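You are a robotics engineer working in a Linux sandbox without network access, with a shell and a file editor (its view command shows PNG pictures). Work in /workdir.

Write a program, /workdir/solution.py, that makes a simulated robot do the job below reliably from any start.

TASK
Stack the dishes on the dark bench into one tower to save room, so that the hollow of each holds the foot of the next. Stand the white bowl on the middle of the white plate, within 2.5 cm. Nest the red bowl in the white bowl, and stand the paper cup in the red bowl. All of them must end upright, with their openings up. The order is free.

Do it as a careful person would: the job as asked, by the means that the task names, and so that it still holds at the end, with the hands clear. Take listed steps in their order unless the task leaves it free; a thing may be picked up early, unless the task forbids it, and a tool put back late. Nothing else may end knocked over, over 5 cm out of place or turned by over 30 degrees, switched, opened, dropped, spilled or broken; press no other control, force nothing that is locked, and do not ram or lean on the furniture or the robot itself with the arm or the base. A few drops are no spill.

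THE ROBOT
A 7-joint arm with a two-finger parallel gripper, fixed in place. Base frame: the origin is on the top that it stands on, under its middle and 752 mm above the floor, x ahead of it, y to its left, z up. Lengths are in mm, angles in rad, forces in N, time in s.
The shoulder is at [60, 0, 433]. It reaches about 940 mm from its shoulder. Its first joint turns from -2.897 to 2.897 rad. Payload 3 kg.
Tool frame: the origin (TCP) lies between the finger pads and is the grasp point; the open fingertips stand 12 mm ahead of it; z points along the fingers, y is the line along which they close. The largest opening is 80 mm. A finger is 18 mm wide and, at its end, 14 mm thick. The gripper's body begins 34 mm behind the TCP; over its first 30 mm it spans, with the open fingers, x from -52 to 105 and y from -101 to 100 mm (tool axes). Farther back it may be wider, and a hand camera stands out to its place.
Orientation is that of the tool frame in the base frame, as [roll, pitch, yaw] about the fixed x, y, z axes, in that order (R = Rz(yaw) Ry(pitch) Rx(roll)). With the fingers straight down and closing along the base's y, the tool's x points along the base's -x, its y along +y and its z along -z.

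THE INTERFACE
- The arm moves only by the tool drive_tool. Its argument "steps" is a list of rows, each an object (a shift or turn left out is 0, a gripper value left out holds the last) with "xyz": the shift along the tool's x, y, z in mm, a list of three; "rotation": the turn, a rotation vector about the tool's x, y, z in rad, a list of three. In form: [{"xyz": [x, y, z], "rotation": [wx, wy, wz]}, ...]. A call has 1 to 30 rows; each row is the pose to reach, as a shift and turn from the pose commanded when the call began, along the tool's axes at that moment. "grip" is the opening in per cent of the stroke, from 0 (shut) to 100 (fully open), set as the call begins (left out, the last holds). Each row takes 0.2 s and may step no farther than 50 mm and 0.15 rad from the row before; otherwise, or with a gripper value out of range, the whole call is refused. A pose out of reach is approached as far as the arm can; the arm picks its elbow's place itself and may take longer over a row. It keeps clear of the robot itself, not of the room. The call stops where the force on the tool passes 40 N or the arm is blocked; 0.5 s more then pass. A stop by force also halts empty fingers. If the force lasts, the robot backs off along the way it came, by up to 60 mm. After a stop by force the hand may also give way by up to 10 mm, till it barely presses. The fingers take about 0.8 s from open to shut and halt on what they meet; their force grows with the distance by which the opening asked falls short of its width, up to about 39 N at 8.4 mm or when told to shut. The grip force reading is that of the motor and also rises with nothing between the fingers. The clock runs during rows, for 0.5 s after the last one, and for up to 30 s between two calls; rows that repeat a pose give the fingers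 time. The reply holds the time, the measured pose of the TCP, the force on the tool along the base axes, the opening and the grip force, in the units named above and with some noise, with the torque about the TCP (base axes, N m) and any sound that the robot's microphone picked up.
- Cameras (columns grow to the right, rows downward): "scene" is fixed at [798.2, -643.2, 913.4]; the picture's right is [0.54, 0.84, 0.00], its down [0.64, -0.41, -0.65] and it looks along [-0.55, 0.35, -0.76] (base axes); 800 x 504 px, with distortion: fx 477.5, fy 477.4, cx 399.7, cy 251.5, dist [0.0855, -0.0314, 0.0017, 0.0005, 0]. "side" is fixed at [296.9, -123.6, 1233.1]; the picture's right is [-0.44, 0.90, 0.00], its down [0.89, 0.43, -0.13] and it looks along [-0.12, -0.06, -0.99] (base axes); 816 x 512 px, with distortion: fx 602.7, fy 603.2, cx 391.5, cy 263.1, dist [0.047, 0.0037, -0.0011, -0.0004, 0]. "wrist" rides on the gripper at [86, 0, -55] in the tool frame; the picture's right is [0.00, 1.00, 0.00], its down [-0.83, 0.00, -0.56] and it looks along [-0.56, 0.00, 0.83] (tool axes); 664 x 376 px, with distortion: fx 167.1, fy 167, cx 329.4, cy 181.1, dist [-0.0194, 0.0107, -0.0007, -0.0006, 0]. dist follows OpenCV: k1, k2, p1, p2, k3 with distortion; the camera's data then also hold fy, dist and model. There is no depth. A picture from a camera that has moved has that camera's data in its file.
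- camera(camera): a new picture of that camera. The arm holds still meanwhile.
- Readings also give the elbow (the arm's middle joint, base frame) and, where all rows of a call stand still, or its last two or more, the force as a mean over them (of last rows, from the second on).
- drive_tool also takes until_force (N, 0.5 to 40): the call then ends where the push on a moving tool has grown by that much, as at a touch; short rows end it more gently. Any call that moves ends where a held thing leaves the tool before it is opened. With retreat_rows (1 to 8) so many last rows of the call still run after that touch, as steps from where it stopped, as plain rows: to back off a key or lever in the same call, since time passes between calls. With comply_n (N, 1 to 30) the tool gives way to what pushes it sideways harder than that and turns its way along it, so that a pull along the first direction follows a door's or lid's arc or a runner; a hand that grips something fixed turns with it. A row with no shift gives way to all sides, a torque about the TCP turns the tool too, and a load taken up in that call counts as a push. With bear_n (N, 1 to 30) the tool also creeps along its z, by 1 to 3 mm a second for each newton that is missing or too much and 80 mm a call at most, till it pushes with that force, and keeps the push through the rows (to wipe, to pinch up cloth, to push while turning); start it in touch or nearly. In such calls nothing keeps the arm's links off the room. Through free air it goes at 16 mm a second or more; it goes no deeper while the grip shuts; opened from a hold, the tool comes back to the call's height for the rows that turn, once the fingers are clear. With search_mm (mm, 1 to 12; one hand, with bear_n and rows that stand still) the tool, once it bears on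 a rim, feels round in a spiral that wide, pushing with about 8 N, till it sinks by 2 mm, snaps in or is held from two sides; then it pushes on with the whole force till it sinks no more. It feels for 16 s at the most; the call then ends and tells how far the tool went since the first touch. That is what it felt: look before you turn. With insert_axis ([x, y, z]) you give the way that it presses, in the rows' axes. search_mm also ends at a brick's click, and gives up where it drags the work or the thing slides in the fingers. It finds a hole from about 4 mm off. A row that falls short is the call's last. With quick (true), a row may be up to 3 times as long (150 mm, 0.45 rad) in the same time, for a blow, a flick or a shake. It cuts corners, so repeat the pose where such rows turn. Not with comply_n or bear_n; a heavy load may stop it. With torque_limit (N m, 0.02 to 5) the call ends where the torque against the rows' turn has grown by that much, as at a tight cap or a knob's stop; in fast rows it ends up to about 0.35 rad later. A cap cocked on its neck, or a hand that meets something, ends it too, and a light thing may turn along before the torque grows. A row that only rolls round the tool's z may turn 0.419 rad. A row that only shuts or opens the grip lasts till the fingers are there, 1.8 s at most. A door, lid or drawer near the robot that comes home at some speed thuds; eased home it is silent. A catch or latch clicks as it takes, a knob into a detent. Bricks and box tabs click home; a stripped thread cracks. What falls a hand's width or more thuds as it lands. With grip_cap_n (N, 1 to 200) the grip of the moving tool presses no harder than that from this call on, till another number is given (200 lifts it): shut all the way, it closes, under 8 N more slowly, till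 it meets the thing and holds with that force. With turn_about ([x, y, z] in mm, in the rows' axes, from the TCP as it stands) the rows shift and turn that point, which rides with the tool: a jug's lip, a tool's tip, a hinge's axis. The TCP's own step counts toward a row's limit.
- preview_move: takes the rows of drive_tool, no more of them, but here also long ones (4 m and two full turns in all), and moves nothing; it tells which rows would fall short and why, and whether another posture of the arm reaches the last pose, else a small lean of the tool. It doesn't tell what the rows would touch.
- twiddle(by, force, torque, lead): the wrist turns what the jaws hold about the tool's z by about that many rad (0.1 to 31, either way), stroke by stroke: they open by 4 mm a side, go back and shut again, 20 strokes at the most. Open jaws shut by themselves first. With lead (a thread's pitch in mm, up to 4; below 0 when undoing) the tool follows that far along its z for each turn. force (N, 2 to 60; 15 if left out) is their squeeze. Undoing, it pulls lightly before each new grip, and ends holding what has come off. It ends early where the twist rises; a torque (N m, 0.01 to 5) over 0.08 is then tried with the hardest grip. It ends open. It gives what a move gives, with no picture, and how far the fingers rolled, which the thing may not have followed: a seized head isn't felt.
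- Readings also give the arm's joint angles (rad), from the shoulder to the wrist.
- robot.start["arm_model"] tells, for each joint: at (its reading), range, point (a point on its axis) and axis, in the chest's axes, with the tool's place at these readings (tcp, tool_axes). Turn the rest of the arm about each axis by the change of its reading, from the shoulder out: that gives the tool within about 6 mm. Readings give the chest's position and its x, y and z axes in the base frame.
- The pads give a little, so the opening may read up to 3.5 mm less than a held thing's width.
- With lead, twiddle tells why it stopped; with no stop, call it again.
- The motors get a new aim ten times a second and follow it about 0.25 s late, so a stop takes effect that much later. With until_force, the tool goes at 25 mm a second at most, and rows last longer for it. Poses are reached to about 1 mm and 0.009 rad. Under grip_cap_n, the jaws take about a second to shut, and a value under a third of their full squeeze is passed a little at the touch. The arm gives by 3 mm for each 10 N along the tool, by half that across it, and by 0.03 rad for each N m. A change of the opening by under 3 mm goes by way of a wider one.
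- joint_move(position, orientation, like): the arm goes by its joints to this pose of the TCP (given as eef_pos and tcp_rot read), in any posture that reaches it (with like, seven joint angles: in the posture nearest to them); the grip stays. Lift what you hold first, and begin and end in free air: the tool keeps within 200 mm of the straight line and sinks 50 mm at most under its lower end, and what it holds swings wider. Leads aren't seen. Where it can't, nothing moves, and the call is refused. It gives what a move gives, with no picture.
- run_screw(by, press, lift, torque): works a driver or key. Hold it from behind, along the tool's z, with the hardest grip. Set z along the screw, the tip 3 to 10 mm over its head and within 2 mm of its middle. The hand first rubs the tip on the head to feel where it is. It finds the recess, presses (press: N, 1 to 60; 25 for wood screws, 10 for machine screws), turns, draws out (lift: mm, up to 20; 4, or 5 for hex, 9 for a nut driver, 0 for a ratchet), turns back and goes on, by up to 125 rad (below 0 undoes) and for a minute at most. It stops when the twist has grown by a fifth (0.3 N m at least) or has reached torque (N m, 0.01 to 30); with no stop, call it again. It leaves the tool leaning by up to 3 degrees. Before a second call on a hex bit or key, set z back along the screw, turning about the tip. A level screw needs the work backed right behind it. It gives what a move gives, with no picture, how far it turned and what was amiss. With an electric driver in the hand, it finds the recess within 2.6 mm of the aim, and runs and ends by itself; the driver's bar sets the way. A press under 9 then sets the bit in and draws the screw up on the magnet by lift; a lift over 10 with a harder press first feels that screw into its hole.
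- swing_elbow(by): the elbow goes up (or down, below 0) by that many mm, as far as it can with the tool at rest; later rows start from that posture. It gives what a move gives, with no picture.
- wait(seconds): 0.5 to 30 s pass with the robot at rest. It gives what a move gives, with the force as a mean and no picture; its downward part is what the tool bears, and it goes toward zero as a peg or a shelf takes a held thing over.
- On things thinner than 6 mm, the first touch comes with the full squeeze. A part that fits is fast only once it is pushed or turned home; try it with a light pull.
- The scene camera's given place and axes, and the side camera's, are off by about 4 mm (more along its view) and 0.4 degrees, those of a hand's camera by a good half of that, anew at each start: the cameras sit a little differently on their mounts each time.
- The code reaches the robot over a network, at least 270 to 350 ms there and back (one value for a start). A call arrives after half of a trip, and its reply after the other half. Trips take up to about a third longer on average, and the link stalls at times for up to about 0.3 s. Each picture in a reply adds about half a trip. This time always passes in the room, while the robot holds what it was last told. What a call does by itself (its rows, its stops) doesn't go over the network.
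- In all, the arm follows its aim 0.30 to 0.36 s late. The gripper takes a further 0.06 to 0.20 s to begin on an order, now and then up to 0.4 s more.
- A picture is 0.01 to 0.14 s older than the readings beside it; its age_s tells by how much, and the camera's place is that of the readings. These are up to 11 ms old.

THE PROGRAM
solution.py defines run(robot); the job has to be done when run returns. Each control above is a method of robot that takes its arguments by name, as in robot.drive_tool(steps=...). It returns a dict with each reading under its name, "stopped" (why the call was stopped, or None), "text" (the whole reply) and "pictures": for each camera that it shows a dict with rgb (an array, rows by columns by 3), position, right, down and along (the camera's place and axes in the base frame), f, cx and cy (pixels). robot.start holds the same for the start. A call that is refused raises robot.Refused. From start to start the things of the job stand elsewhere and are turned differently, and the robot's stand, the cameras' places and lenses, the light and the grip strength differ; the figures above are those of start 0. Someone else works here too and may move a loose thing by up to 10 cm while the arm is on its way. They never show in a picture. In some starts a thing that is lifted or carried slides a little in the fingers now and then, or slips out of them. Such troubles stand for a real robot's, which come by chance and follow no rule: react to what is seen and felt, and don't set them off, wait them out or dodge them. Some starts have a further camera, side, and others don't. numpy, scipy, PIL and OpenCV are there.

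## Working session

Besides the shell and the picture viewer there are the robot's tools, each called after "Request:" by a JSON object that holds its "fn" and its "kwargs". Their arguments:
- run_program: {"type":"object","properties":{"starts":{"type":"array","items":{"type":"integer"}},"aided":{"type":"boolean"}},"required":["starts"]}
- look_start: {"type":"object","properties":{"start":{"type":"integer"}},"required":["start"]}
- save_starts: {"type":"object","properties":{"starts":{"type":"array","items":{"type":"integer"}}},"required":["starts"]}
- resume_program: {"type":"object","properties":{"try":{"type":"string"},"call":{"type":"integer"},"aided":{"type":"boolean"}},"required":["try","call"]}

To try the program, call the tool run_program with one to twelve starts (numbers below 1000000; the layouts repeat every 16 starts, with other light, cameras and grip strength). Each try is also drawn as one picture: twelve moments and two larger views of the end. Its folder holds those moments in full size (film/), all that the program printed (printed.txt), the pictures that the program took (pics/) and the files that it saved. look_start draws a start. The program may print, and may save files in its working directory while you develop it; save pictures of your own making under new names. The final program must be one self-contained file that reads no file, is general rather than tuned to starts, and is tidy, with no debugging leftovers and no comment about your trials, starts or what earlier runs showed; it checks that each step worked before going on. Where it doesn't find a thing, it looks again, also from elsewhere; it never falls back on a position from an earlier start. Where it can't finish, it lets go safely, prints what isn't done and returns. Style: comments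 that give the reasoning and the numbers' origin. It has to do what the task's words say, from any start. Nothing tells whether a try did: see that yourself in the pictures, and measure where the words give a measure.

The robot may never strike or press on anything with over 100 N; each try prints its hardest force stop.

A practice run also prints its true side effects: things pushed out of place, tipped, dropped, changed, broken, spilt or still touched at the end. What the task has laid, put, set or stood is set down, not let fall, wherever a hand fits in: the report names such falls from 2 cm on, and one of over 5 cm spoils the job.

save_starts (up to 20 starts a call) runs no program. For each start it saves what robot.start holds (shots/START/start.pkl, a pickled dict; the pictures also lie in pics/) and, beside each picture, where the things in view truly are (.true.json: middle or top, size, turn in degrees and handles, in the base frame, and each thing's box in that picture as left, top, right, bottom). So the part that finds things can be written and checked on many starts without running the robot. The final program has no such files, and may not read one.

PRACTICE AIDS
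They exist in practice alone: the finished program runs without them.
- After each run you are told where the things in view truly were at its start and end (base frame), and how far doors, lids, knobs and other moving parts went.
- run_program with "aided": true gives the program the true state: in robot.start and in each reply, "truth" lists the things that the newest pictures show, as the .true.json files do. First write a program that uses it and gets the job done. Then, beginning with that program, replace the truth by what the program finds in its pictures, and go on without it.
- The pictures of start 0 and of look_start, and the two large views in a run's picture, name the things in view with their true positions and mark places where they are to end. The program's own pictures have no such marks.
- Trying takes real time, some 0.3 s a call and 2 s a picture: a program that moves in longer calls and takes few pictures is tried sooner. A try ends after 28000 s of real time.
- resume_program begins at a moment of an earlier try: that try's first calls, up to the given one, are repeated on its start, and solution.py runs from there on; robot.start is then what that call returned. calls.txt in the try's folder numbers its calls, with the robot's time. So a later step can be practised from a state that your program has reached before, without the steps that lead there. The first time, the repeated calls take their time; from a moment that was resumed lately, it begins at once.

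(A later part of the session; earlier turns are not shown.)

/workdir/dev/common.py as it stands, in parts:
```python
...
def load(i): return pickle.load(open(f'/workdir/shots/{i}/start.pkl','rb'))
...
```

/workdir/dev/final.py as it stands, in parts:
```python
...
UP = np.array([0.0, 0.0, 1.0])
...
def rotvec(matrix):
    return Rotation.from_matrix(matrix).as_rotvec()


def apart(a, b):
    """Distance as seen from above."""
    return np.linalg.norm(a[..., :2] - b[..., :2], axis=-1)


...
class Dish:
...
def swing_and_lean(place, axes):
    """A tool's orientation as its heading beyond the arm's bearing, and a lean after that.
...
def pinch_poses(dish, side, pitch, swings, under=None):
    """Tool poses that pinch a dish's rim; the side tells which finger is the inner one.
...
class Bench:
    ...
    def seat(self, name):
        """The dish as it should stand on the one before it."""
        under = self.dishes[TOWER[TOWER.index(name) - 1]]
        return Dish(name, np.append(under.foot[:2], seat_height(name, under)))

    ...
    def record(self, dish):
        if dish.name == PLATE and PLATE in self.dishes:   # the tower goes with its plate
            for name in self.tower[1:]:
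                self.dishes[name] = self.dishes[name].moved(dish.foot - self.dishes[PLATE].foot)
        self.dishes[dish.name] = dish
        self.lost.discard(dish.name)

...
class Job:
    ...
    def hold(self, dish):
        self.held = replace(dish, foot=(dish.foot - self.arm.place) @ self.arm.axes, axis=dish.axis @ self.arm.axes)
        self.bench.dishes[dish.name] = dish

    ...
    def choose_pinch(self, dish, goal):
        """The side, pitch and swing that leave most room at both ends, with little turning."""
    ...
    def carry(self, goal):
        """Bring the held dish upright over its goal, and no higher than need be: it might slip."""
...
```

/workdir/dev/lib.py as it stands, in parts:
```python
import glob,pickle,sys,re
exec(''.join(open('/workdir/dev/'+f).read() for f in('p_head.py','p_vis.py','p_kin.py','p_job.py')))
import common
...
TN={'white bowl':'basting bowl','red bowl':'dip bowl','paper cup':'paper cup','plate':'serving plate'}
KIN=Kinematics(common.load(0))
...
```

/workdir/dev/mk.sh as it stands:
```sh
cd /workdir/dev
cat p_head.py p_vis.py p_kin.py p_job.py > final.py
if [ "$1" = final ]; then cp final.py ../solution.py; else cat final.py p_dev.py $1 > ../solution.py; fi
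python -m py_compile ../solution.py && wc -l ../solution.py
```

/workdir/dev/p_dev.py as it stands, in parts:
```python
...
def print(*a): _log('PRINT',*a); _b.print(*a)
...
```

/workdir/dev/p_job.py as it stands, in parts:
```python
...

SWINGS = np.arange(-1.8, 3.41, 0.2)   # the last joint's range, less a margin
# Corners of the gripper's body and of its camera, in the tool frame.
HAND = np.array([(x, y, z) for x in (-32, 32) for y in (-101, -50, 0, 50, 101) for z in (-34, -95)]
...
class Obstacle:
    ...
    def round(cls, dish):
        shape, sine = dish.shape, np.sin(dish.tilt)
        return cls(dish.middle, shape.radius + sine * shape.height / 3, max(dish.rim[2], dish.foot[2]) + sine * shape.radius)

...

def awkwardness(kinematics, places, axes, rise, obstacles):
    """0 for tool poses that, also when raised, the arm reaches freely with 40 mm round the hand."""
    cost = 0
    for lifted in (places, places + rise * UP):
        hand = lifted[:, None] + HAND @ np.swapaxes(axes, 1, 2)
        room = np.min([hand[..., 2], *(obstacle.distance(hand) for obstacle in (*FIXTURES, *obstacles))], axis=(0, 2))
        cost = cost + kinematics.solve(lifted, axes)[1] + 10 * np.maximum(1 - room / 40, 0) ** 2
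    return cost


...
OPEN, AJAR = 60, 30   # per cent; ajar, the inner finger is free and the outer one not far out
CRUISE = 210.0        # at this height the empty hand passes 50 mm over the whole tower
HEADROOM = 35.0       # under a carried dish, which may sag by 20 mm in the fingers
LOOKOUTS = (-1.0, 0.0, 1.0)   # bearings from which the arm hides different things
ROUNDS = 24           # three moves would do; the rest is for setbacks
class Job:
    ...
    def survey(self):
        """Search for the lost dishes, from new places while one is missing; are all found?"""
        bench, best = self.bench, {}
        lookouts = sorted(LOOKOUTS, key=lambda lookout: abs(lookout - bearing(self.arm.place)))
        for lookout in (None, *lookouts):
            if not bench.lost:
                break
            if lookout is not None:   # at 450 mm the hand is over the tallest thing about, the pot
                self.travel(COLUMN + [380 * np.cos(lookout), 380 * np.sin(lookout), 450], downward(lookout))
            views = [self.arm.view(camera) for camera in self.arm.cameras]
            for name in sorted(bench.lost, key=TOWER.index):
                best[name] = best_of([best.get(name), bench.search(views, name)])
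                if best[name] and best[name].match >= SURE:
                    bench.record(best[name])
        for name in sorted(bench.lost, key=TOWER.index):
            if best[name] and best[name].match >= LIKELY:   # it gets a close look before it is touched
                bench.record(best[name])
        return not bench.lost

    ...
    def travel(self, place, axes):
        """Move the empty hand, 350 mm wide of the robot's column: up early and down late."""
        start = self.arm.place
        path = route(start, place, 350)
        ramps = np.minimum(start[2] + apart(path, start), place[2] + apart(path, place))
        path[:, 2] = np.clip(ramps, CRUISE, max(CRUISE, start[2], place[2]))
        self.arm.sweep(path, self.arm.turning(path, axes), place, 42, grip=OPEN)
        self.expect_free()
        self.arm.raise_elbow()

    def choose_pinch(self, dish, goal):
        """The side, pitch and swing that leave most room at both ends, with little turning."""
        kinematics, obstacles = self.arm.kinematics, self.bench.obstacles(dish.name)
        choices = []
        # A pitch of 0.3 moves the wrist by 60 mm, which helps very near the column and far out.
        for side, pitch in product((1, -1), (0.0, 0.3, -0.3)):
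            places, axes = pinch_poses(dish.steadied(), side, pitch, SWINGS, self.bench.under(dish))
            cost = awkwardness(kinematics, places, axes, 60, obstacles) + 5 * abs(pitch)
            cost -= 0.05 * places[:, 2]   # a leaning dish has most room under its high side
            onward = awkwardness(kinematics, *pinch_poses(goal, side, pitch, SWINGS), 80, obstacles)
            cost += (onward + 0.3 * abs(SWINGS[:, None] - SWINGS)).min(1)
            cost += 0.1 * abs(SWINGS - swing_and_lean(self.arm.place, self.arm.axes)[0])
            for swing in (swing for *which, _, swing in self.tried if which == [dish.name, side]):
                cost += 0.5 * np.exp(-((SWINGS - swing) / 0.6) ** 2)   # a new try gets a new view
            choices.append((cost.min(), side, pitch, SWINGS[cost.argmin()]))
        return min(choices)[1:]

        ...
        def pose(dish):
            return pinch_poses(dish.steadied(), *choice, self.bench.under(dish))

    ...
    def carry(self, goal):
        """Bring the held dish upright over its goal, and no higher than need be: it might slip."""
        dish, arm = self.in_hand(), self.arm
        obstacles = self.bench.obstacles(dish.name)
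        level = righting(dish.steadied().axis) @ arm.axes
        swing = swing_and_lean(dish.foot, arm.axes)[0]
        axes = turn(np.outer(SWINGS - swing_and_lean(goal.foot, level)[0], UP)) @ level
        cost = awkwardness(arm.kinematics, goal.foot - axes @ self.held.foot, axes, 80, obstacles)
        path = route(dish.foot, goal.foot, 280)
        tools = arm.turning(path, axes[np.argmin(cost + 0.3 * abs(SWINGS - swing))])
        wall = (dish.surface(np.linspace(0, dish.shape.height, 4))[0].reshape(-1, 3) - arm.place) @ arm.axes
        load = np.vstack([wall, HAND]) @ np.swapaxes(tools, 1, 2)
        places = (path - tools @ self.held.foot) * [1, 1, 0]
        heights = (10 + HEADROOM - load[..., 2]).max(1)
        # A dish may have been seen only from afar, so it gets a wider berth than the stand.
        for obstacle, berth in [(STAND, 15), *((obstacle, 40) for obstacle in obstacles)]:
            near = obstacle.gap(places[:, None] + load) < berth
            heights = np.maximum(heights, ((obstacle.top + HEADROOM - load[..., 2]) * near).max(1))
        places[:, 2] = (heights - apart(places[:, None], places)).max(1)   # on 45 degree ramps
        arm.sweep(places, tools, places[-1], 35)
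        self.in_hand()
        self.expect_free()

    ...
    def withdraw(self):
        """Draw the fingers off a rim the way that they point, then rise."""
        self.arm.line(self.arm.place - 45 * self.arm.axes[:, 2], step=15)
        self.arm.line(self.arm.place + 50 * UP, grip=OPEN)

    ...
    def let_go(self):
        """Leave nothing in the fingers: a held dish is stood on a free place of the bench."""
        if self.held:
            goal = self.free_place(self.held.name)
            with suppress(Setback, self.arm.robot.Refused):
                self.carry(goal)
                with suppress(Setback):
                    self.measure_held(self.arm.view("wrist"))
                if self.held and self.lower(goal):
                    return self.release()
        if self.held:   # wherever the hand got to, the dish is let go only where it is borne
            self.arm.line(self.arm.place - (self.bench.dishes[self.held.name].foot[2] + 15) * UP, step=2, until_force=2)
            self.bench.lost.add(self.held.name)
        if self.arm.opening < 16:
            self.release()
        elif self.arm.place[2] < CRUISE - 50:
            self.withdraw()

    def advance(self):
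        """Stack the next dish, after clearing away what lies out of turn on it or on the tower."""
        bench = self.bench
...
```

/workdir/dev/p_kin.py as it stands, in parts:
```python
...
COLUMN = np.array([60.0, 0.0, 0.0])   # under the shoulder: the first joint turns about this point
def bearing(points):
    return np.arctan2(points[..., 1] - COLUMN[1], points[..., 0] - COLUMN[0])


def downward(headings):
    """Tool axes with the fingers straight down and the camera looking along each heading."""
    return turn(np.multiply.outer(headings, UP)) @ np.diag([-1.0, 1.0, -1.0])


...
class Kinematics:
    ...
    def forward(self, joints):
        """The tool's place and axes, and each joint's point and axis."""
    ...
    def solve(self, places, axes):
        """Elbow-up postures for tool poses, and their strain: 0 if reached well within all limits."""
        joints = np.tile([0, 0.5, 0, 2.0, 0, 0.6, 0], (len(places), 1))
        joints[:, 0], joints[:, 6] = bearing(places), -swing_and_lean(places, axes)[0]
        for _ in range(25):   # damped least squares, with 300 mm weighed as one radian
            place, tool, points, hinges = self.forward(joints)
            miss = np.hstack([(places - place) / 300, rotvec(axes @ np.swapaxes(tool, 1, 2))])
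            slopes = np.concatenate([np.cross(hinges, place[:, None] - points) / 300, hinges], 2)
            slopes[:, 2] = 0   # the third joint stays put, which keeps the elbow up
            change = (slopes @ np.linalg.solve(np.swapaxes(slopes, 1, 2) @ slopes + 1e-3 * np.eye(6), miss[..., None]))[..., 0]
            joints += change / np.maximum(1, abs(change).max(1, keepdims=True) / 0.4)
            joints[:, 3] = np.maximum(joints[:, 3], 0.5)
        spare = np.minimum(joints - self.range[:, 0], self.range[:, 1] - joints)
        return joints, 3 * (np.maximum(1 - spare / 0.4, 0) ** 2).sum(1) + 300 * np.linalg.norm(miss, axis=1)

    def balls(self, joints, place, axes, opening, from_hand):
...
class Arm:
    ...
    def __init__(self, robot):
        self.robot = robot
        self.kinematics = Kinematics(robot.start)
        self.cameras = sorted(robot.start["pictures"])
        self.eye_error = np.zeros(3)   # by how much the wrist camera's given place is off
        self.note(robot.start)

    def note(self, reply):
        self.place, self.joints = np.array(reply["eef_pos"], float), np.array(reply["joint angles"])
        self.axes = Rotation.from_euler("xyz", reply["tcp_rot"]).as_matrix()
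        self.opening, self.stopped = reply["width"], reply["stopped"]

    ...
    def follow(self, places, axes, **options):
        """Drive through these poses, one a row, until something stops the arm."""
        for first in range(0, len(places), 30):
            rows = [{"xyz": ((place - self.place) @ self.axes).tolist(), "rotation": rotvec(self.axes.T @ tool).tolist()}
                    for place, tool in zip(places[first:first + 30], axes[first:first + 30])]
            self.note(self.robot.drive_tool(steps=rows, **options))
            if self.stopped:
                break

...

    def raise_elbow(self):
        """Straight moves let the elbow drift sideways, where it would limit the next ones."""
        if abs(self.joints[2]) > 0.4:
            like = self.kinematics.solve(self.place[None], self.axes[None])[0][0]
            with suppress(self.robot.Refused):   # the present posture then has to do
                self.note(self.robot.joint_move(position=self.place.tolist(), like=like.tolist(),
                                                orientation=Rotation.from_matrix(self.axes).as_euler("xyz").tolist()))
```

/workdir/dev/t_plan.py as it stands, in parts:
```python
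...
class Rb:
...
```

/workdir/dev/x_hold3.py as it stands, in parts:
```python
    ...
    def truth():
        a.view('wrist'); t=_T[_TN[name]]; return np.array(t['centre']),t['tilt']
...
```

```bash
cd /workdir; cat > solution.py <<'E'
def run(robot):
    r=robot.start
    print(r['clock'],r['joint angles'],r['elbow'],r['eef_pos'])
    for by in (10,10,10,-20,30):
        r=robot.swing_elbow(by=by)
        print(r['clock'],r['joint angles'],r['elbow'],r['eef_pos'],r['tcp_rot'],r['stopped'],[x for x in r['text'].split('\n') if 'reach' in x or 'elbow ' in x])
E
sed -n 70,135p runs/015_start108/log.txt | grep -v "best\|PIC" | cut -c1-175
```

```text
33 advance.release.withdraw 68.4 [344.9, 255.1, 129.1] F [0.0, -0.1, 0.2] T [-0.02, 0.04, 0.0] w 24.2 0.1 [0.43, 0.35, 0.28, 2.55, -0.43, 0.56, 1.51]  
34 advance.release.withdraw 69.8 [344.1, 254.1, 178.2] F [0.1, -0.1, 0.0] T [0.0, -0.04, 0.02] w 47.9 0.1 [0.39, 0.19, 0.35, 2.59, -0.3, 0.66, 1.4]  
   SEE red bowl foot [316.6, 176.0, 30.0] tilt 0.0 m 0.00 err [-1.4, 1.0, -74.0] tt 2
   SEE plate foot [317.4, 178.7, 0.0] tilt 0.0 m 0.99 err [2.4, -2.3, 0.0] tt 0
   SEE red bowl foot [315.5, 175.1, 30.0] tilt 0.0 m 0.85 err [1.5, -2.9, 0.0] tt 0
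36 advance.approach.travel 75.8 [183.6, -239.3, 204.8] F [-1.2, 0.4, -0.8] T [0.01, 0.01, 0.01] w 47.9 0.0 [-0.29, -0.38, -1.08, 3.03, -0.61, 0.5, -0.59]  
37 advance.approach.travel.raise_elbow 79.9 [183.7, -239.8, 204.4] F [-0.2, 0.1, -1.0] T [0.01, -0.02, 0.0] w 47.9 0.0 [-1.68, -0.28, 0.72, 3.03, 0.61, 0.49, -1.39]  
   SEE paper cup foot [191.6, -187.8, 4.5] tilt 0.2 m 0.96 err [0.7, -2.7, 4.5] tt 0
   SEE paper cup foot [191.6, -187.8, 0.0] tilt 0.2 m 0.96 err [0.7, -2.7, -0.0] tt 0
39 advance.approach 82.3 [183.7, -233.4, 140.0] F [0.1, -0.1, -0.2] T [-0.02, -0.04, -0.03] w 47.9 0.2 [-1.64, 0.12, 0.51, 3.03, 0.08, 0.12, -1.05]  
   SEE paper cup foot [192.4, -187.4, -2.3] tilt 0.3 m 0.97 err [1.7, -2.2, -2.3] tt 0
   SEE paper cup foot [192.4, -187.4, 0.0] tilt 0.3 m 0.97 err [1.7, -2.2, -0.0] tt 0
41 advance.pinch 85.9 [187.2, -226.7, 93.2] F [0.5, 0.2, -0.4] T [0.01, 0.0, -0.03] w 47.9 0.1 [-1.34, 0.36, 0.19, 2.98, -0.02, -0.09, -0.98]  
42 advance.pinch.grip 87.7 [187.2, -226.5, 93.5] F [-0.02, 0.06, 0.9] T [0.06, -0.07, -0.03] w 3.1 24.6 [-1.35, 0.36, 0.2, 2.98, -0.02, -0.09, -0.98]  
   HOLD paper cup foot [192.9, -187.0, -0.0] tilt 0.0 m 0.97 err [1.9, -2.0, -0.0] tt 0 
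43 advance.carry 90.0 [187.1, -226.8, 140.7] F [0.7, 0.2, 1.0] T [-0.01, 0.0, 0.05] w 3.1 25.0 [-2.03, 0.16, 0.76, 3.03, -0.41, 0.12, -0.72]  ["out of reach, approached as far
   HOLD paper cup foot [194.4, -189.7, 45.6] tilt 0.9 m 0.88 err [2.1, -1.1, -1.4] tt 0 shift [-1.6 -2.3  1.3]
   SEE plate foot [316.4, 172.3, 0.0] tilt 0.0 m 0.91 err [1.4, -8.7, 0.0] tt 0
   SEE red bowl foot [313.6, 170.7, 30.0] tilt 0.0 m 0.85 err [-0.4, -7.3, 0.0] tt 0
45 advance.carry 91.8 [187.2, -226.9, 140.7] F [0.1, -0.5, 0.2] T [0.0, 0.03, 0.0] w 3.1 24.7 [-2.03, 0.16, 0.76, 3.03, -0.41, 0.12, -0.72]  ["out of reach, approached as far 
   HOLD paper cup foot [194.4, -189.8, 45.6] tilt 0.9 m 0.87 err [2.0, -1.2, -1.4] tt 0 shift [ 0.1 -0.  -0. ]
   SEE plate foot [316.4, 172.1, 0.0] tilt 0.0 m 0.93 err [1.4, -8.9, 0.0] tt 0
   SEE red bowl foot [313.7, 170.8, 30.0] tilt 0.0 m 0.85 err [-0.3, -7.2, 0.0] tt 0
47 advance.carry 93.8 [187.2, -226.9, 140.7] F [-0.4, 0.2, -0.6] T [0.0, 0.03, 0.0] w 3.1 25.1 [-2.03, 0.16, 0.76, 3.03, -0.41, 0.12, -0.72]  ["out of reach, approached as far
   HOLD paper cup foot [194.4, -189.7, 45.6] tilt 1.0 m 0.87 err [2.1, -1.1, -1.4] tt 0 shift [-0.  0.  0.]
   SEE plate foot [316.5, 172.1, 0.0] tilt 0.0 m 0.94 err [1.5, -8.9, 0.0] tt 0
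   SEE red bowl foot [313.6, 170.8, 30.0] tilt 0.0 m 0.85 err [-0.4, -7.2, 0.0] tt 0
49 advance.carry 95.7 [187.2, -226.8, 140.7] F [0.0, 0.2, 0.5] T [0.01, 0.02, 0.0] w 3.1 25.1 [-2.03, 0.16, 0.76, 3.03, -0.41, 0.12, -0.72]  ["out of reach, approached as far 
   HOLD paper cup foot [194.4, -189.8, 45.6] tilt 1.0 m 0.87 err [2.1, -1.2, -1.4] tt 0 shift [-0.  -0.2 -0. ]
   SEE plate foot [316.5, 172.1, 0.0] tilt 0.0 m 0.94 err [1.5, -8.9, 0.0] tt 0
   SEE red bowl foot [313.9, 171.0, 30.0] tilt 0.0 m 0.85 err [-0.1, -7.0, 0.0] tt 0
PRINT Setback: the paper cup doesn't go down into its place.
51 let_go.carry 97.6 [187.2, -226.8, 140.7] F [-0.4, 0.1, 0.4] T [-0.01, -0.02, 0.0] w 3.1 25.1 [-2.03, 0.16, 0.76, 3.03, -0.41, 0.12, -0.72]  ["out of reach, approached as fa
52 let_go 104.0 [186.5, -227.3, 93.3] F [0.2, -0.1, 2.5] T [0.02, -0.02, -0.05] w 3.1 24.6 [-1.35, 0.38, 0.04, 2.95, -0.62, -0.08, -0.55] stopped in row 26: the force on the t
53 let_go.release.grip 105.6 [186.4, -227.3, 93.2] F [-0.06, 0.3, -0.05] T [-0.02, -0.02, 0.0] w 23.9 0.0 [-1.35, 0.38, 0.04, 2.95, -0.62, -0.08, -0.55]  
54 let_go.release.withdraw 107.2 [185.7, -234.2, 137.2] F [-0.1, 0.4, 0.0] T [-0.03, -0.01, 0.0] w 23.9 0.0 [-1.96, 0.18, 0.66, 3.01, -0.45, 0.12, -0.7]  
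55 let_go.release.withdraw 110.1 [186.4, -232.8, 187.6] F [-0.5, 0.0, 0.6] T [-0.02, -0.01, 0.01] w 47.7 0.1 [-1.92, -0.24, 1.03, 3.03, 0.76, 0.44, -1.49]  
   SEE paper cup foot [192.9, -190.1, 1.2] tilt 0.3 m 0.96 err [1.1, -1.8, 1.2] tt 0
59 advance.approach.travel 118.5 [245.0, -207.8, 203.1] F [0.9, -0.4, -0.4] T [0.05, 0.01, 0.01] w 47.7 0.0 [-1.61, -0.3, 0.98, 3.01, 0.46, 0.47, -2.34]  
60 advance.approach.travel.raise_elbow 121.3 [245.4, -207.7, 203.6] F [-0.1, 0.6, 0.0] T [0.04, -0.02, 0.03] w 47.7 0.0 [-0.82, -0.2, -0.03, 3.03, -0.16, 0.43, -1.93]  
   SEE paper cup foot [194.3, -185.3, 1.2] tilt 0.4 m 0.97 err [2.0, 3.0, 1.2] tt 0
   SEE paper cup foot [194.3, -185.3, 0.0] tilt 0.4 m 0.97 err [2.0, 3.0, -0.0] tt 0
62 advance.approach 123.5 [237.3, -200.0, 140.1] F [0.2, 0.0, 0.7] T [-0.01, -0.02, 0.01] w 47.7 0.0 [-0.86, 0.11, -0.08, 3.0, -0.5, 0.16, -1.69]  
   SEE paper cup foot [193.7, -184.5, -1.6] tilt 0.1 m 0.96 err [1.7, 3.6, -1.6] tt 0
   SEE paper cup foot [193.7, -184.5, 0.0] tilt 0.1 m 0.96 err [1.7, 3.6, -0.0] tt 0
64 advance.pinch 127.2 [233.3, -197.6, 92.2] F [0.1, 0.0, -0.4] T [0.0, -0.01, 0.01] w 47.7 0.0 [-0.69, 0.37, -0.28, 2.92, -0.68, -0.04, -1.54]  
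65 advance.pinch.grip 129.0 [233.2, -197.8, 92.6] F [-0.05, -0.31, 1.28] T [0.01, 0.07, -0.01] w 4.1 24.9 [-0.7, 0.37, -0.27, 2.92, -0.68, -0.03, -1.54]  
   HOLD paper cup foot [193.7, -184.3, -0.0] tilt 0.0 m 0.96 err [1.7, 3.7, -0.0] tt 0 
66 advance.carry 137.5 [344.0, 203.8, 224.7] F [0.1, 0.8, 0.2] T [0.0, 0.01, 0.04] w 4.1 24.3 [2.44, 0.49, -1.66, 2.75, 0.75, 0.74, -2.29]  
```

Request:
{"fn": "resume_program", "kwargs": {"try": "017_start203", "call": 19, "aided": true}}

```text
start 203: the program ran to its end; ended at 47 s after 5 calls; force stops 0; side effects: baste bowl was dropped, not set down; basting bowl was let fall 5 cm into its place; picture: runs/019_start203/film.png
truly, at the start (base frame, mm): basting bowl middle [876.0, 212.0, 34.0], turned 54.0 degrees; serving plate middle [432.0, 222.0, 13.0], turned 87.0 degrees; dip bowl middle [372.0, -40.0, 34.0], turned 15.0 degrees; paper cup middle [293.0, 462.0, 56.0], turned 176.0 degrees
truly, at the end (base frame, mm): basting bowl middle [427.0, 218.0, 39.0], turned 44.0 degrees; serving plate middle [432.0, 222.0, 13.0], turned 87.0 degrees; dip bowl middle [372.0, -40.0, 34.0], turned 15.0 degrees; paper cup middle [293.0, 462.0, 56.0], turned 176.0 degrees
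38.2 [2.257, 0.368, -1.48, 3.007, -0.091, -0.129, -1.222] [47.6, 145.9, 723.1] [359.6, 188.8, 202.6]
39.5 [2.258, 0.37, -1.48, 3.007, -0.089, -0.129, -1.22] [45.1, 145.6, 725.8] [359.8, 188.7, 202.8] [-2.831, -0.288, -1.051] None []
40.8 [2.258, 0.37, -1.48, 3.007, -0.089, -0.129, -1.22] [45.1, 145.6, 725.8] [359.8, 188.7, 202.8] [-2.831, -0.288, -1.051] None []
42.2 [2.258, 0.37, -1.48, 3.007, -0.089, -0.129, -1.22] [45.1, 145.6, 725.8] [359.8, 188.7, 202.8] [-2.831, -0.288, -1.051] None []
44.9 [2.171, 0.405, -1.082, 2.855, 1.34, -0.056, -2.337] [30.1, 173.5, 708.9] [359.0, 188.7, 203.5] [-2.829, -0.288, -1.049] None []
47.0 [2.204, 0.34, -1.229, 2.972, 0.648, -0.124, -1.77] [43.0, 151.4, 722.5] [359.1, 188.7, 203.1] [-2.831, -0.288, -1.05] None []
```

```bash
cd /workdir; cp -r dev dev_bak1 2>/dev/null; cat dev/t_plan.py; cat dev/moved.py; python3 dev/moved.py '01[1-6]*' | cut -c1-200 | head -50
```

```text
from lib import *
import time
np.set_printoptions(precision=2,suppress=True,linewidth=200)
class Rb:
    Refused=RuntimeError
def plan(i,move=None):
    r=Rb(); r.start=common.load(i); j=Job(r); T=common.truth(i); b=j.bench
    for k in TOWER: b.record(Dish(k,np.array(T[TN[k]]['centre'])*[1,1,0]))
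    if move: b.record(Dish(move[0],np.array(move[1],float)))
    out=[]
    for k in TOWER[1:]:
        d=b.dishes[k]; g=b.seat(k); t=time.process_time(); c=j.choose_pinch(d,g); t=time.process_time()-t
        p,R=pinch_poses(d,*c); j.arm.place,j.arm.axes,j.arm.opening=p,R,5; j.hold(d)
        S={}
        j.arm.follow=lambda P,A,**o: S.update(P=P,A=A)
        j.carry(g); q,s=KIN.solve(S['P'],S['A']); z=S['P'][:,2]-p[2]
        q0,s0=KIN.solve(np.array([p,p-110*R[:,2]]),np.array([R,R]))
        out.append('%s s%+d p%+.1f sw%.1f strain %.1f/%.1f carry %.1f j4 %.2f zmax %d high%d/%d'%(k[:3],*c,s0[0],s0[1],s.max(),max(q[:,3].max(),q0[:,3].max()),z.max(),(z>60).sum(),len(z)))
        b.record(g); b.tower.append(k); j.held=None; j.arm.place,j.arm.axes=S['P'][-1],S['A'][-1]
    print(i,move or '',' | '.join(out),'%.1fs'%t)
if __name__=='__main__':
    for i in range(16): plan(i)
    plan(12,(CUP,[205,-100,0])); plan(12,(CUP,[100,-190,0])); plan(0,(WHITE,[230,30,0])); plan(10,(CUP,[100,-180,0])); plan(2,(RED,[720,720,0])); plan(13,(RED,[40,290,0]))
from lib import *
for d in sorted(sum([glob.glob('/workdir/runs/'+a) for a in sys.argv[1:]],[])):
    try: L=pickle.load(open(d+'/log.pkl','rb'))
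    except Exception: continue
    if not L or not isinstance(L[0],dict) or 'truth' not in L[0]: continue
    last={}; out=[]; touched=set()
    for e in L:
        h=e.get('held'); 
        if h: touched.add(h[0])
        for k in TOWER:
            t=e['truth'].get(TN[k])
            if not t: continue
            c=np.array(t['centre'])
            if k in last and apart(c,last[k])>25 and not (h and h[0]==k) and abs(c[2]-last[k][2])<8: out.append('%s@%s tower%d %s->%s r%d->%d d%d'%(k,e['tag'],len(e.get('tower',[])),last[k][:2],c[:2],apart(last[k],COLUMN),apart(c,COLUMN),apart(c,last[k])))
            last[k]=c
    if out: print(d.split('/')[-1],' | '.join(out))
011_start39 white bowl@38 truth tower1 [ 202. -268.]->[ 229. -287.] r303->333 d33
011_start50 plate@29 truth tower1 [399. 448.]->[333. 380.] r561->467 d94
011_start64 white bowl@8 truth tower1 [277. 105.]->[324. 144.] r241->300 d61
012_start44 white bowl@8 truth tower1 [258. 540.]->[310. 460.] r575->523 d95
012_start47 white bowl@8 truth tower1 [ 189. -406.]->[  90. -401.] r426->402 d99
012_start56 white bowl@7 truth tower1 [333. 105.]->[289. 139.] r292->267 d55
013_start39 paper cup@87 truth tower1 [ 235. -592.]->[ 212. -631.] r617->649 d45
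013_start44 paper cup@8 truth tower1 [ 191. -185.]->[ 273. -169.] r226->271 d83
013_start45 paper cup@8 truth tower1 [363. 129.]->[283. 179.] r329->285 d94
013_start64 paper cup@7 truth tower1 [  97. -630.]->[ 161. -635.] r631->642 d64
015_start100 red bowl@22 inspect tower2 [625. -49.]->[576.  19.] r567->516 d83
015_start105 white bowl@7 inspect tower1 [383. 176.]->[385. 256.] r367->413 d80
015_start109 red bowl@24 inspect tower2 [ 53. 312.]->[130. 303.] r312->310 d77
015_start110 red bowl@22 inspect tower2 [683. 609.]->[635. 657.] r871->873 d67
016_start113 red bowl@23 inspect tower2 [ 569. -201.]->[ 486. -254.] r547->495 d98
016_start115 red bowl@21 inspect tower2 [ 391. -463.]->[ 388. -375.] r569->498 d88
016_start121 red bowl@24 inspect tower2 [ 332. -449.]->[ 304. -381.] r524->452 d73
016_start140 paper cup@40 inspect tower3 [ 191. -185.]->[ 278. -154.] r226->266 d92
```

```bash
cd /workdir/dev; python3 - <<'E'
import re
p=open('p_kin.py').read()
p=p.replace('''        return joints, 3 * (np.maximum(1 - spare / 0.4, 0) ** 2).sum(1) + 300 * np.linalg.norm(miss, axis=1)
''','''        strain = 3 * np.maximum(1 - spare / 0.4, 0) ** 2 + 100 * np.maximum(0.04 - spare, 0)
        return joints, strain.sum(1) + 300 * np.linalg.norm(miss, axis=1)
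''')
p=p.replace('''        self.eye_error = np.zeros(3)   # by how much the wrist camera's given place is off
''','''        self.eye_error = np.zeros(3)   # by how much the wrist camera's given place is off
        self.cramped = False           # whether a move has fallen short in the present posture
''')
p=p.replace('''            rows = [{"xyz": ((place - self.place) @ self.axes).tolist(), "rotation": rotvec(self.axes.T @ tool).tolist()}
                    for place, tool in zip(places[first:first + 30], axes[first:first + 30])]
            self.note(self.robot.drive_tool(steps=rows, **options))
            if self.stopped:
''','''            call = slice(first, first + 30)
            rows = [{"xyz": ((place - self.place) @ self.axes).tolist(), "rotation": rotvec(self.axes.T @ tool).tolist()}
                    for place, tool in zip(places[call], axes[call])]
            self.note(self.robot.drive_tool(steps=rows, **options))
            if not self.stopped and np.linalg.norm(self.place - places[call][-1]) > 10:
                self.stopped, self.cramped = "out of reach", True
            if self.stopped:
''')
i=p.index('    def raise_elbow')
p=p[:i]+'''    def repose(self, place, axes):
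        """Go by the joints to the elbow-up posture for a pose."""
        like = self.kinematics.solve(place[None], axes[None])[0][0]
        with suppress(self.robot.Refused):   # the present posture then has to do
            self.note(self.robot.joint_move(position=place.tolist(), like=like.tolist(),
                                            orientation=Rotation.from_matrix(axes).as_euler("xyz").tolist()))
            self.cramped = False
'''
open('p_kin.py','w').write(p)

p=open('p_job.py').read()
p=p.replace('''SWINGS = np.arange(-1.8, 3.41, 0.2)   # the last joint's range, less a margin
''','''CRUISE = 210.0                        # at this height the empty hand passes 50 mm over the whole tower
SWINGS = np.arange(-1.8, 3.41, 0.2)   # the last joint's range, less a margin
''')
p=p.replace('''CRUISE = 210.0        # at this height the empty hand passes 50 mm over the whole tower
HEADROOM = 35.0 ''','''HEADROOM = 30.0 ''')
p=p.replace('''def awkwardness(kinematics, places, axes, rise, obstacles):
    """0 for tool poses that, also when raised, the arm reaches freely with 40 mm round the hand."""
    cost = 0
    for lifted in (places, places + rise * UP):''','''def awkwardness(kinematics, places, axes, obstacles):
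    """0 for tool poses that, also when raised, the arm reaches freely with 40 mm round the hand."""
    cost = 0
    for lifted in (places, places * [1, 1, 0] + CRUISE * UP):''')
p=p.replace('awkwardness(kinematics, places, axes, 60, obstacles)','awkwardness(kinematics, places, axes, obstacles)')
p=p.replace('SWINGS), 80, obstacles)','SWINGS), obstacles)').replace('axes, 80, obstacles)','axes, obstacles)')
p=p.replace('''        self.arm.raise_elbow()
''','''        if abs(self.arm.joints[2]) > 0.4:   # the elbow has drifted aside, where it would limit the next moves
            self.arm.repose(place, axes)
''')
p=p.replace('''            if lookout is not None:   # at 450 mm the hand is over the tallest thing about, the pot
                self.travel(COLUMN + [380 * np.cos(lookout), 380 * np.sin(lookout), 450], downward(lookout))
''','''            if lookout is not None:
                self.travel(*lookout_pose(lookout))
''')
p=p.replace('''def awkwardness(''','''def lookout_pose(angle):
    """A roomy pose at a bearing; at 450 mm the hand is over the tallest thing about, the pot."""
    return COLUMN + [380 * np.cos(angle), 380 * np.sin(angle), 450], downward(angle)


def awkwardness(''',1)
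p=p.replace('''        elif self.arm.place[2] < CRUISE - 50:
            self.withdraw()
''','''        elif self.arm.place[2] < CRUISE - 50:
            self.withdraw()
        if self.arm.cramped:   # straight moves don't get the arm off a joint's limit
            self.arm.repose(*lookout_pose(bearing(self.arm.place)))
''')
open('p_job.py','w').write(p)
E
sh mk.sh; python3 t_plan.py | cut -c1-260
cat > t_dev.py <<'E'
from lib import *
for a,b in (([2.09,-0.3,-2.52,2.61,0,0.52,-0.93],[-0.36,0.24,-0.01,2.59,0.36,0.56,-1.18]),([-0.26,0.43,-0.92,2.55,0.79,0.76,-1.64],[-1.23,0.24,-0.03,2.6,0.3,0.59,-1.29]),([-0.29,-0.38,-1.08,3.03,-0.61,0.5,-0.59],[-1.68,-0.28,0.72,3.03,0.61,0.49,-1.39]),([2.86,0.73,-1.79,2.84,0.78,0.67,-1.37],[0.8,-0.27,-0.0,2.87,-0.49,0.56,-0.48]),([-0.54,0.95,-0.76,1.62,0.9,1.19,-1.29],[-1.15,0.74,-0.01,1.68,0.27,0.95,-0.96])):
    P=KIN.forward(np.linspace(a,b,21))[0]; d=P-P[0]; print(d.min(0).round(),d.max(0).round())
E
python3 t_dev.py
```

```text
1095 ../solution.py
0  whi s+1 p+0.0 sw1.6 strain 0.0/0.0 carry 0.1 j4 2.72 zmax 56 high0/24 | red s+1 p+0.0 sw2.4 strain 0.0/0.1 carry 0.0 j4 2.64 zmax 103 high8/15 | pap s+1 p+0.0 sw1.6 strain 0.0/0.0 carry 0.4 j4 2.78 zmax 128 high9/14 1.0s
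1  whi s-1 p+0.0 sw-0.2 strain 0.0/0.0 carry 0.0 j4 2.68 zmax 56 high0/16 | red s-1 p+0.0 sw-0.4 strain 0.0/0.0 carry 0.0 j4 2.53 zmax 103 high8/13 | pap s-1 p+0.0 sw-1.6 strain 0.1/0.2 carry 0.4 j4 2.78 zmax 128 high10/12 0.9s
2  whi s+1 p+0.0 sw1.2 strain 0.0/0.0 carry 0.0 j4 2.59 zmax 56 high0/13 | red s-1 p+0.0 sw1.4 strain 0.1/0.0 carry 0.0 j4 2.40 zmax 103 high8/14 | pap s-1 p+0.0 sw1.2 strain 0.0/0.0 carry 0.0 j4 2.40 zmax 128 high8/13 1.1s
3  whi s+1 p+0.0 sw1.4 strain 0.0/0.0 carry 0.0 j4 2.63 zmax 56 high0/20 | red s+1 p+0.0 sw1.4 strain 0.0/0.0 carry 0.0 j4 2.51 zmax 103 high8/12 | pap s+1 p+0.0 sw1.6 strain 0.0/0.0 carry 0.7 j4 2.83 zmax 128 high9/15 0.9s
4  whi s-1 p+0.0 sw-0.6 strain 0.0/0.0 carry 0.0 j4 2.56 zmax 56 high0/16 | red s-1 p+0.0 sw-0.8 strain 0.0/0.0 carry 0.0 j4 2.56 zmax 103 high9/17 | pap s-1 p+0.0 sw-1.4 strain 0.0/0.0 carry 0.7 j4 2.83 zmax 128 high9/17 0.8s
5  whi s+1 p+0.0 sw1.4 strain 0.0/0.0 carry 0.0 j4 2.67 zmax 107 high8/19 | red s+1 p+0.0 sw1.4 strain 0.0/0.0 carry 0.1 j4 2.70 zmax 103 high9/18 | pap s+1 p+0.3 sw1.0 strain 0.0/0.0 carry 0.8 j4 2.84 zmax 128 high10/20 1.0s
6  whi s-1 p+0.0 sw-0.6 strain 0.0/0.0 carry 0.0 j4 2.16 zmax 56 high0/11 | red s-1 p+0.0 sw-1.2 strain 0.0/0.0 carry 0.0 j4 2.63 zmax 103 high8/20 | pap s-1 p+0.0 sw-1.2 strain 0.0/0.0 carry 0.0 j4 2.55 zmax 128 high9/14 1.0s
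7  whi s+1 p+0.0 sw1.4 strain 0.0/0.0 carry 0.0 j4 2.62 zmax 56 high0/15 | red s-1 p+0.0 sw2.0 strain 0.1/0.0 carry 0.0 j4 2.37 zmax 103 high8/13 | pap s+1 p+0.0 sw1.8 strain 0.0/0.0 carry 0.0 j4 1.90 zmax 128 high9/16 1.1s
8  whi s+1 p+0.0 sw1.8 strain 0.0/0.0 carry 0.0 j4 2.58 zmax 56 high0/12 | red s-1 p+0.0 sw1.2 strain 0.3/0.0 carry 0.1 j4 2.38 zmax 103 high8/13 | pap s-1 p+0.0 sw1.2 strain 0.0/0.0 carry 0.0 j4 2.36 zmax 128 high8/13 1.1s
9  whi s+1 p+0.0 sw1.0 strain 0.0/0.0 carry 0.0 j4 2.61 zmax 56 high0/13 | red s+1 p+0.0 sw1.2 strain 0.0/0.0 carry 0.0 j4 2.61 zmax 103 high9/16 | pap s+1 p+0.0 sw1.6 strain 0.0/0.0 carry 1.2 j4 2.89 zmax 128 high9/18 1.0s
10  whi s+1 p+0.0 sw1.4 strain 0.0/0.0 carry 0.8 j4 2.85 zmax 56 high0/17 | red s+1 p+0.0 sw1.6 strain 0.0/0.0 carry 1.2 j4 2.89 zmax 103 high9/14 | pap s+1 p-0.3 sw2.2 strain 0.1/0.1 carry 5.8 j4 3.03 zmax 128 high10/17 1.1s
11  whi s-1 p+0.0 sw0.8 strain 0.0/0.0 carry 0.0 j4 2.52 zmax 56 high0/16 | red s+1 p+0.0 sw0.8 strain 0.0/0.0 carry 0.0 j4 2.56 zmax 103 high8/13 | pap s+1 p+0.0 sw1.0 strain 0.0/0.0 carry 0.0 j4 2.43 zmax 128 high9/13 1.0s
12  whi s-1 p+0.0 sw-1.4 strain 0.0/0.0 carry 0.0 j4 2.53 zmax 56 high0/15 | red s-1 p+0.0 sw-1.4 strain 0.0/0.0 carry 0.0 j4 2.59 zmax 103 high9/14 | pap s-1 p+0.3 sw-1.0 strain 0.7/1.1 carry 1.3 j4 2.90 zmax 128 high10/21 1.1s
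13  whi s+1 p+0.0 sw1.2 strain 0.0/0.0 carry 0.0 j4 2.61 zmax 56 high0/14 | red s+1 p+0.0 sw1.4 strain 0.0/0.0 carry 0.0 j4 2.68 zmax 142 high31/34 | pap s+1 p+0.0 sw1.6 strain 0.0/0.1 carry 1.2 j4 2.89 zmax 128 high10/19 0.6s
14  whi s+1 p+0.0 sw0.6 strain 0.0/0.0 carry 0.0 j4 2.51 zmax 56 high0/13 | red s-1 p+0.0 sw1.2 strain 0.0/0.0 carry 0.0 j4 2.40 zmax 103 high8/14 | pap s-1 p+0.0 sw1.2 strain 0.0/0.0 carry 0.0 j4 2.41 zmax 128 high8/12 1.1s
15  whi s-1 p+0.0 sw-1.0 strain 0.0/0.0 carry 0.0 j4 2.60 zmax 56 high0/16 | red s-1 p+0.0 sw-1.2 strain 0.0/0.0 carry 0.1 j4 2.70 zmax 142 high21/25 | pap s-1 p+0.0 sw-1.6 strain 0.0/0.0 carry 0.5 j4 2.81 zmax 128 high10/14 0.7s
12 ('paper cup', [205, -100, 0]) whi s-1 p+0.0 sw-1.4 strain 0.0/0.0 carry 0.0 j4 2.53 zmax 56 high0/15 | red s-1 p+0.0 sw-1.4 strain 0.0/0.0 carry 0.0 j4 2.59 zmax 103 high9/14 | pap s+1 p+0.3 sw0.8 strain 1.7/5.5 carry 7.1 j4 3.04 zmax 128 high10/18 1.0s
12 ('paper cup', [100, -190, 0]) whi s-1 p+0.0 sw-1.4 strain 0.0/0.0 carry 0.0 j4 2.53 zmax 56 high0/15 | red s-1 p+0.0 sw-1.4 strain 0.0/0.0 carry 0.0 j4 2.59 zmax 103 high9/14 | pap s-1 p+0.3 sw-1.0 strain 1.2/2.1 carry 2.2 j4 2.98 zmax 128 high10/26 1.0s
0 ('white bowl', [230, 30, 0]) whi s+1 p+0.3 sw1.2 strain 0.3/0.6 carry 1.3 j4 2.90 zmax 74 high2/24 | red s+1 p+0.0 sw2.4 strain 0.0/0.1 carry 0.0 j4 2.64 zmax 103 high8/15 | pap s+1 p+0.0 sw1.6 strain 0.0/0.0 carry 0.4 j4 2.78 zmax 128 high9/14 1.0s
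10 ('paper cup', [100, -180, 0]) whi s+1 p+0.0 sw1.4 strain 0.0/0.0 carry 0.8 j4 2.85 zmax 56 high0/17 | red s+1 p+0.0 sw1.6 strain 0.0/0.0 carry 1.2 j4 2.89 zmax 103 high9/14 | pap s+1 p-0.3 sw2.2 strain 1.4/3.1 carry 5.8 j4 3.03 zmax 128 high11/19 1.0s
2 ('red bowl', [720, 720, 0]) whi s+1 p+0.0 sw1.2 strain 0.0/0.0 carry 0.0 j4 2.59 zmax 56 high0/13 | red s-1 p-0.3 sw0.8 strain 461.6/129.9 carry 453.1 j4 2.25 zmax 103 high8/16 | pap s+1 p+0.0 sw0.2 strain 0.0/0.0 carry 0.0 j4 2.11 zmax 128 high8/13 1.0s
13 ('red bowl', [40, 290, 0]) whi s+1 p+0.0 sw1.2 strain 0.0/0.0 carry 0.0 j4 2.61 zmax 56 high0/14 | red s+1 p+0.0 sw1.4 strain 0.0/0.0 carry 0.0 j4 2.68 zmax 142 high31/34 | pap s+1 p+0.0 sw1.6 strain 0.0/0.1 carry 1.2 j4 2.89 zmax 128 high10/19 1.1s
[  0. -42.   0.] [ 48.   0. 104.]
[ -7.   0. -19.] [ 0. 18.  0.]
[  0. -20.   0.] [ 4.  0. 29.]
[ -80.  -77. -122.] [0. 2. 1.]
[-19.  -1. -27.] [ 0. 13.  4.]
```

```bash
cd /workdir/dev; cat > t_p10.py <<'E'
from t_plan import *
def prof(i,k0,move=None):
    r=Rb(); r.start=common.load(i); j=Job(r); T=common.truth(i); b=j.bench
    for k in TOWER: b.record(Dish(k,np.array(T[TN[k]]['centre'])*[1,1,0]))
    if move: b.record(Dish(move[0],np.array(move[1],float)))
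    for k in TOWER[1:]:
        d=b.dishes[k]; g=b.seat(k); c=j.choose_pinch(d,g)
        p,R=pinch_poses(d,*c); j.arm.place,j.arm.axes,j.arm.opening=p,R,5; j.hold(d)
        S={}
        j.arm.follow=lambda P,A,**o: S.update(P=P,A=A)
        j.carry(g); q,s=KIN.solve(S['P'],S['A'])
        if k==k0:
            print(c,d.foot,g.foot)
            for P,A,qq,ss in zip(S['P'],S['A'],q,s): print(P.round(),int(apart(P,COLUMN)),'sw %.2f'%swing_and_lean(P,A)[0],qq,'%.1f'%ss)
        b.record(g); b.tower.append(k); j.held=None; j.arm.place,j.arm.axes=S['P'][-1],S['A'][-1]
prof(10,CUP)
E
python3 t_p10.py
```

```text
(1, -0.3, np.float64(2.1999999999999993)) [ 121. -272.    0.] [266. -31.  38.]
[ 152. -299.  104.] 312 sw 2.10 [-1.27  0.34  0.    2.73  0.52  0.39 -2.61] 0.2
[ 152. -299.  127.] 312 sw 2.10 [-1.29  0.24  0.    2.76  0.44  0.44 -2.54] 0.3
[ 176. -292.  132.] 313 sw 2.11 [-1.21  0.23  0.    2.76  0.42  0.46 -2.53] 0.3
[ 203. -279.  132.] 313 sw 2.11 [-1.11  0.23  0.    2.76  0.42  0.46 -2.53] 0.3
[ 230. -264.  132.] 313 sw 2.11 [-1.01  0.23  0.    2.76  0.42  0.46 -2.53] 0.3
[ 255. -246.  132.] 313 sw 2.11 [-0.92  0.23  0.    2.76  0.42  0.46 -2.53] 0.3
[ 274. -229.  151.] 313 sw 2.11 [-0.85  0.15  0.    2.78  0.37  0.51 -2.49] 0.4
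[ 292. -211.  176.] 313 sw 2.11 [-0.78  0.06  0.    2.8   0.32  0.59 -2.44] 0.5
[ 307. -193.  200.] 313 sw 2.11 [-0.71 -0.03  0.    2.8   0.28  0.67 -2.41] 0.5
[ 322. -172.  220.] 313 sw 2.11 [-0.64 -0.1   0.    2.81  0.25  0.73 -2.39] 0.5
[ 338. -146.  220.] 313 sw 2.12 [-0.54 -0.1   0.    2.81  0.25  0.73 -2.39] 0.5
[ 351. -117.  220.] 313 sw 2.12 [-0.44 -0.1   0.    2.81  0.25  0.73 -2.39] 0.5
[361. -88. 220.] 313 sw 2.12 [-0.34 -0.1   0.    2.81  0.25  0.73 -2.39] 0.5
[350. -60. 220.] 296 sw 2.11 [-0.26 -0.15  0.    2.86  0.26  0.73 -2.39] 0.9
[328. -34. 220.] 269 sw 2.11 [-0.19 -0.22  0.    2.94  0.26  0.72 -2.39] 1.7
[310. -19. 220.] 251 sw 2.10 [-0.14 -0.28  0.    3.    0.26  0.72 -2.39] 2.6
[302. -11. 220.] 242 sw 2.10 [-0.12 -0.31  0.    3.03  0.26  0.72 -2.39] 5.8
```

```bash
cd /workdir/dev; cat > t_p11.py <<'E'
from t_plan import *
g=Dish(CUP,np.array([266.,-31,38]))
for side,pitch in product((1,-1),(0,.3,-.3)):
    P,A=pinch_poses(g,side,pitch,SWINGS)
    c=awkwardness(KIN,P,A,[]); q,s=KIN.solve(P*[1,1,0]+220*UP,A)
    i=np.argsort(c)[:3]
    print(side,pitch,SWINGS[i],c[i],q[i,3],s[i], 'best j4',SWINGS[q[:,3].argmin()].round(1),q[:,3].min().round(2),c[q[:,3].argmin()].round(1))
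E
python3 t_p11.py; grep -h "advance.carry" ../runs/015_start106/log.txt ../runs/016_start122/log.txt ../runs/016_start138/log.txt | cut -c1-200
```

```text
1 0 [2.  1.2 1. ] [22.55 22.56 22.84] [3.12 3.12 3.13] [17.16 16.75 18.43] best j4 1.6 3.11 24.2
1 0.3 [1.  0.8 1.2] [7.78 7.82 8.57] [3.03 3.03 3.04] [5.97 5.79 6.96] best j4 0.8 3.03 7.8
1 -0.3 [2.2 2.4 2. ] [7.72 8.   8.28] [3.03 3.03 3.03] [5.85 5.9  6.61] best j4 2.2 3.03 7.7
-1 0 [-1.2 -1.  -1.8] [22.57 22.84 22.97] [3.12 3.13 3.11] [16.7  18.38 15.97] best j4 -1.6 3.11 24.1
-1 0.3 [-1.  -0.8 -1.2] [7.75 7.79 8.55] [3.03 3.03 3.04] [5.94 5.76 6.94] best j4 -0.8 3.03 7.8
-1 -0.3 [3.4 3.2 3. ] [17.85 22.2  27.58] [3.06 3.08 3.12] [11.53 13.4  16.42] best j4 -1.8 3.05 106.4
10 advance.carry 21.7 [327.9, -39.7, 134.3] F [0.1, 0.0, -3.2] T [-0.03, -0.22, 0.03] w 11.7 32.8 [0.26, 0.17, -0.35, 2.89, 0.23, 0.4, 1.44]  
26 advance.carry 53.9 [336.1, -39.9, 157.9] F [0.1, 0.3, -3.5] T [-0.03, -0.24, 0.03] w 10.9 32.7 [-0.38, 0.06, 0.22, 2.89, -0.01, 0.48, 1.6]  
41 advance.carry 82.8 [302.2, -41.4, 224.5] F [0.2, 0.7, 0.0] T [-0.03, -0.02, 0.01] w 2.5 32.6 [-1.09, -0.82, 1.27, 3.03, 1.08, 0.98, 1.04]  
10 advance.carry 25.1 [330.7, -53.1, 110.1] F [0.0, 0.4, -3.5] T [-0.06, -0.22, -0.01] w 10.7 35.9 [0.2, 0.29, -0.29, 2.84, 0.45, 0.34, -1.78]  
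26 advance.carry 55.4 [335.2, -38.5, 157.4] F [0.1, -0.5, -3.3] T [-0.06, -0.24, -0.04] w 9.6 35.8 [-0.42, 0.06, 0.27, 2.89, -0.06, 0.49, -1.55]  
41 advance.carry 84.9 [304.2, -16.7, 224.1] F [0.1, -0.2, -0.4] T [0.04, -0.07, 0.02] w 4.3 35.8 [-0.36, -0.34, 0.24, 3.03, 0.44, 0.74, -2.37]  
11 advance.carry 26.7 [339.3, -47.0, 110.9] F [-0.3, -0.5, -2.8] T [-0.1, -0.22, 0.01] w 10.6 30.6 [0.23, 0.29, -0.3, 2.82, 0.45, 0.36, -1.78]  
27 advance.carry 56.3 [339.1, -37.8, 157.2] F [0.2, -0.1, -3.3] T [-0.04, -0.22, -0.01] w 9.7 30.7 [-0.42, 0.07, 0.27, 2.88, -0.07, 0.48, -1.54]  
42 advance.carry 86.0 [308.1, -17.6, 223.7] F [0.7, 0.0, -0.3] T [0.0, 0.02, 0.04] w 3.6 30.7 [-0.38, -0.32, 0.26, 3.01, 0.44, 0.74, -2.37]  
```

```bash
cd /workdir/dev; sed -i 's/places\[call\]\[-1\]) > 10:/places[call][-1]) > 20:/' p_kin.py; sed -i "s/self.stopped\b/self.stopped/" p_kin.py; sh mk.sh
```

```text
1095 ../solution.py
```

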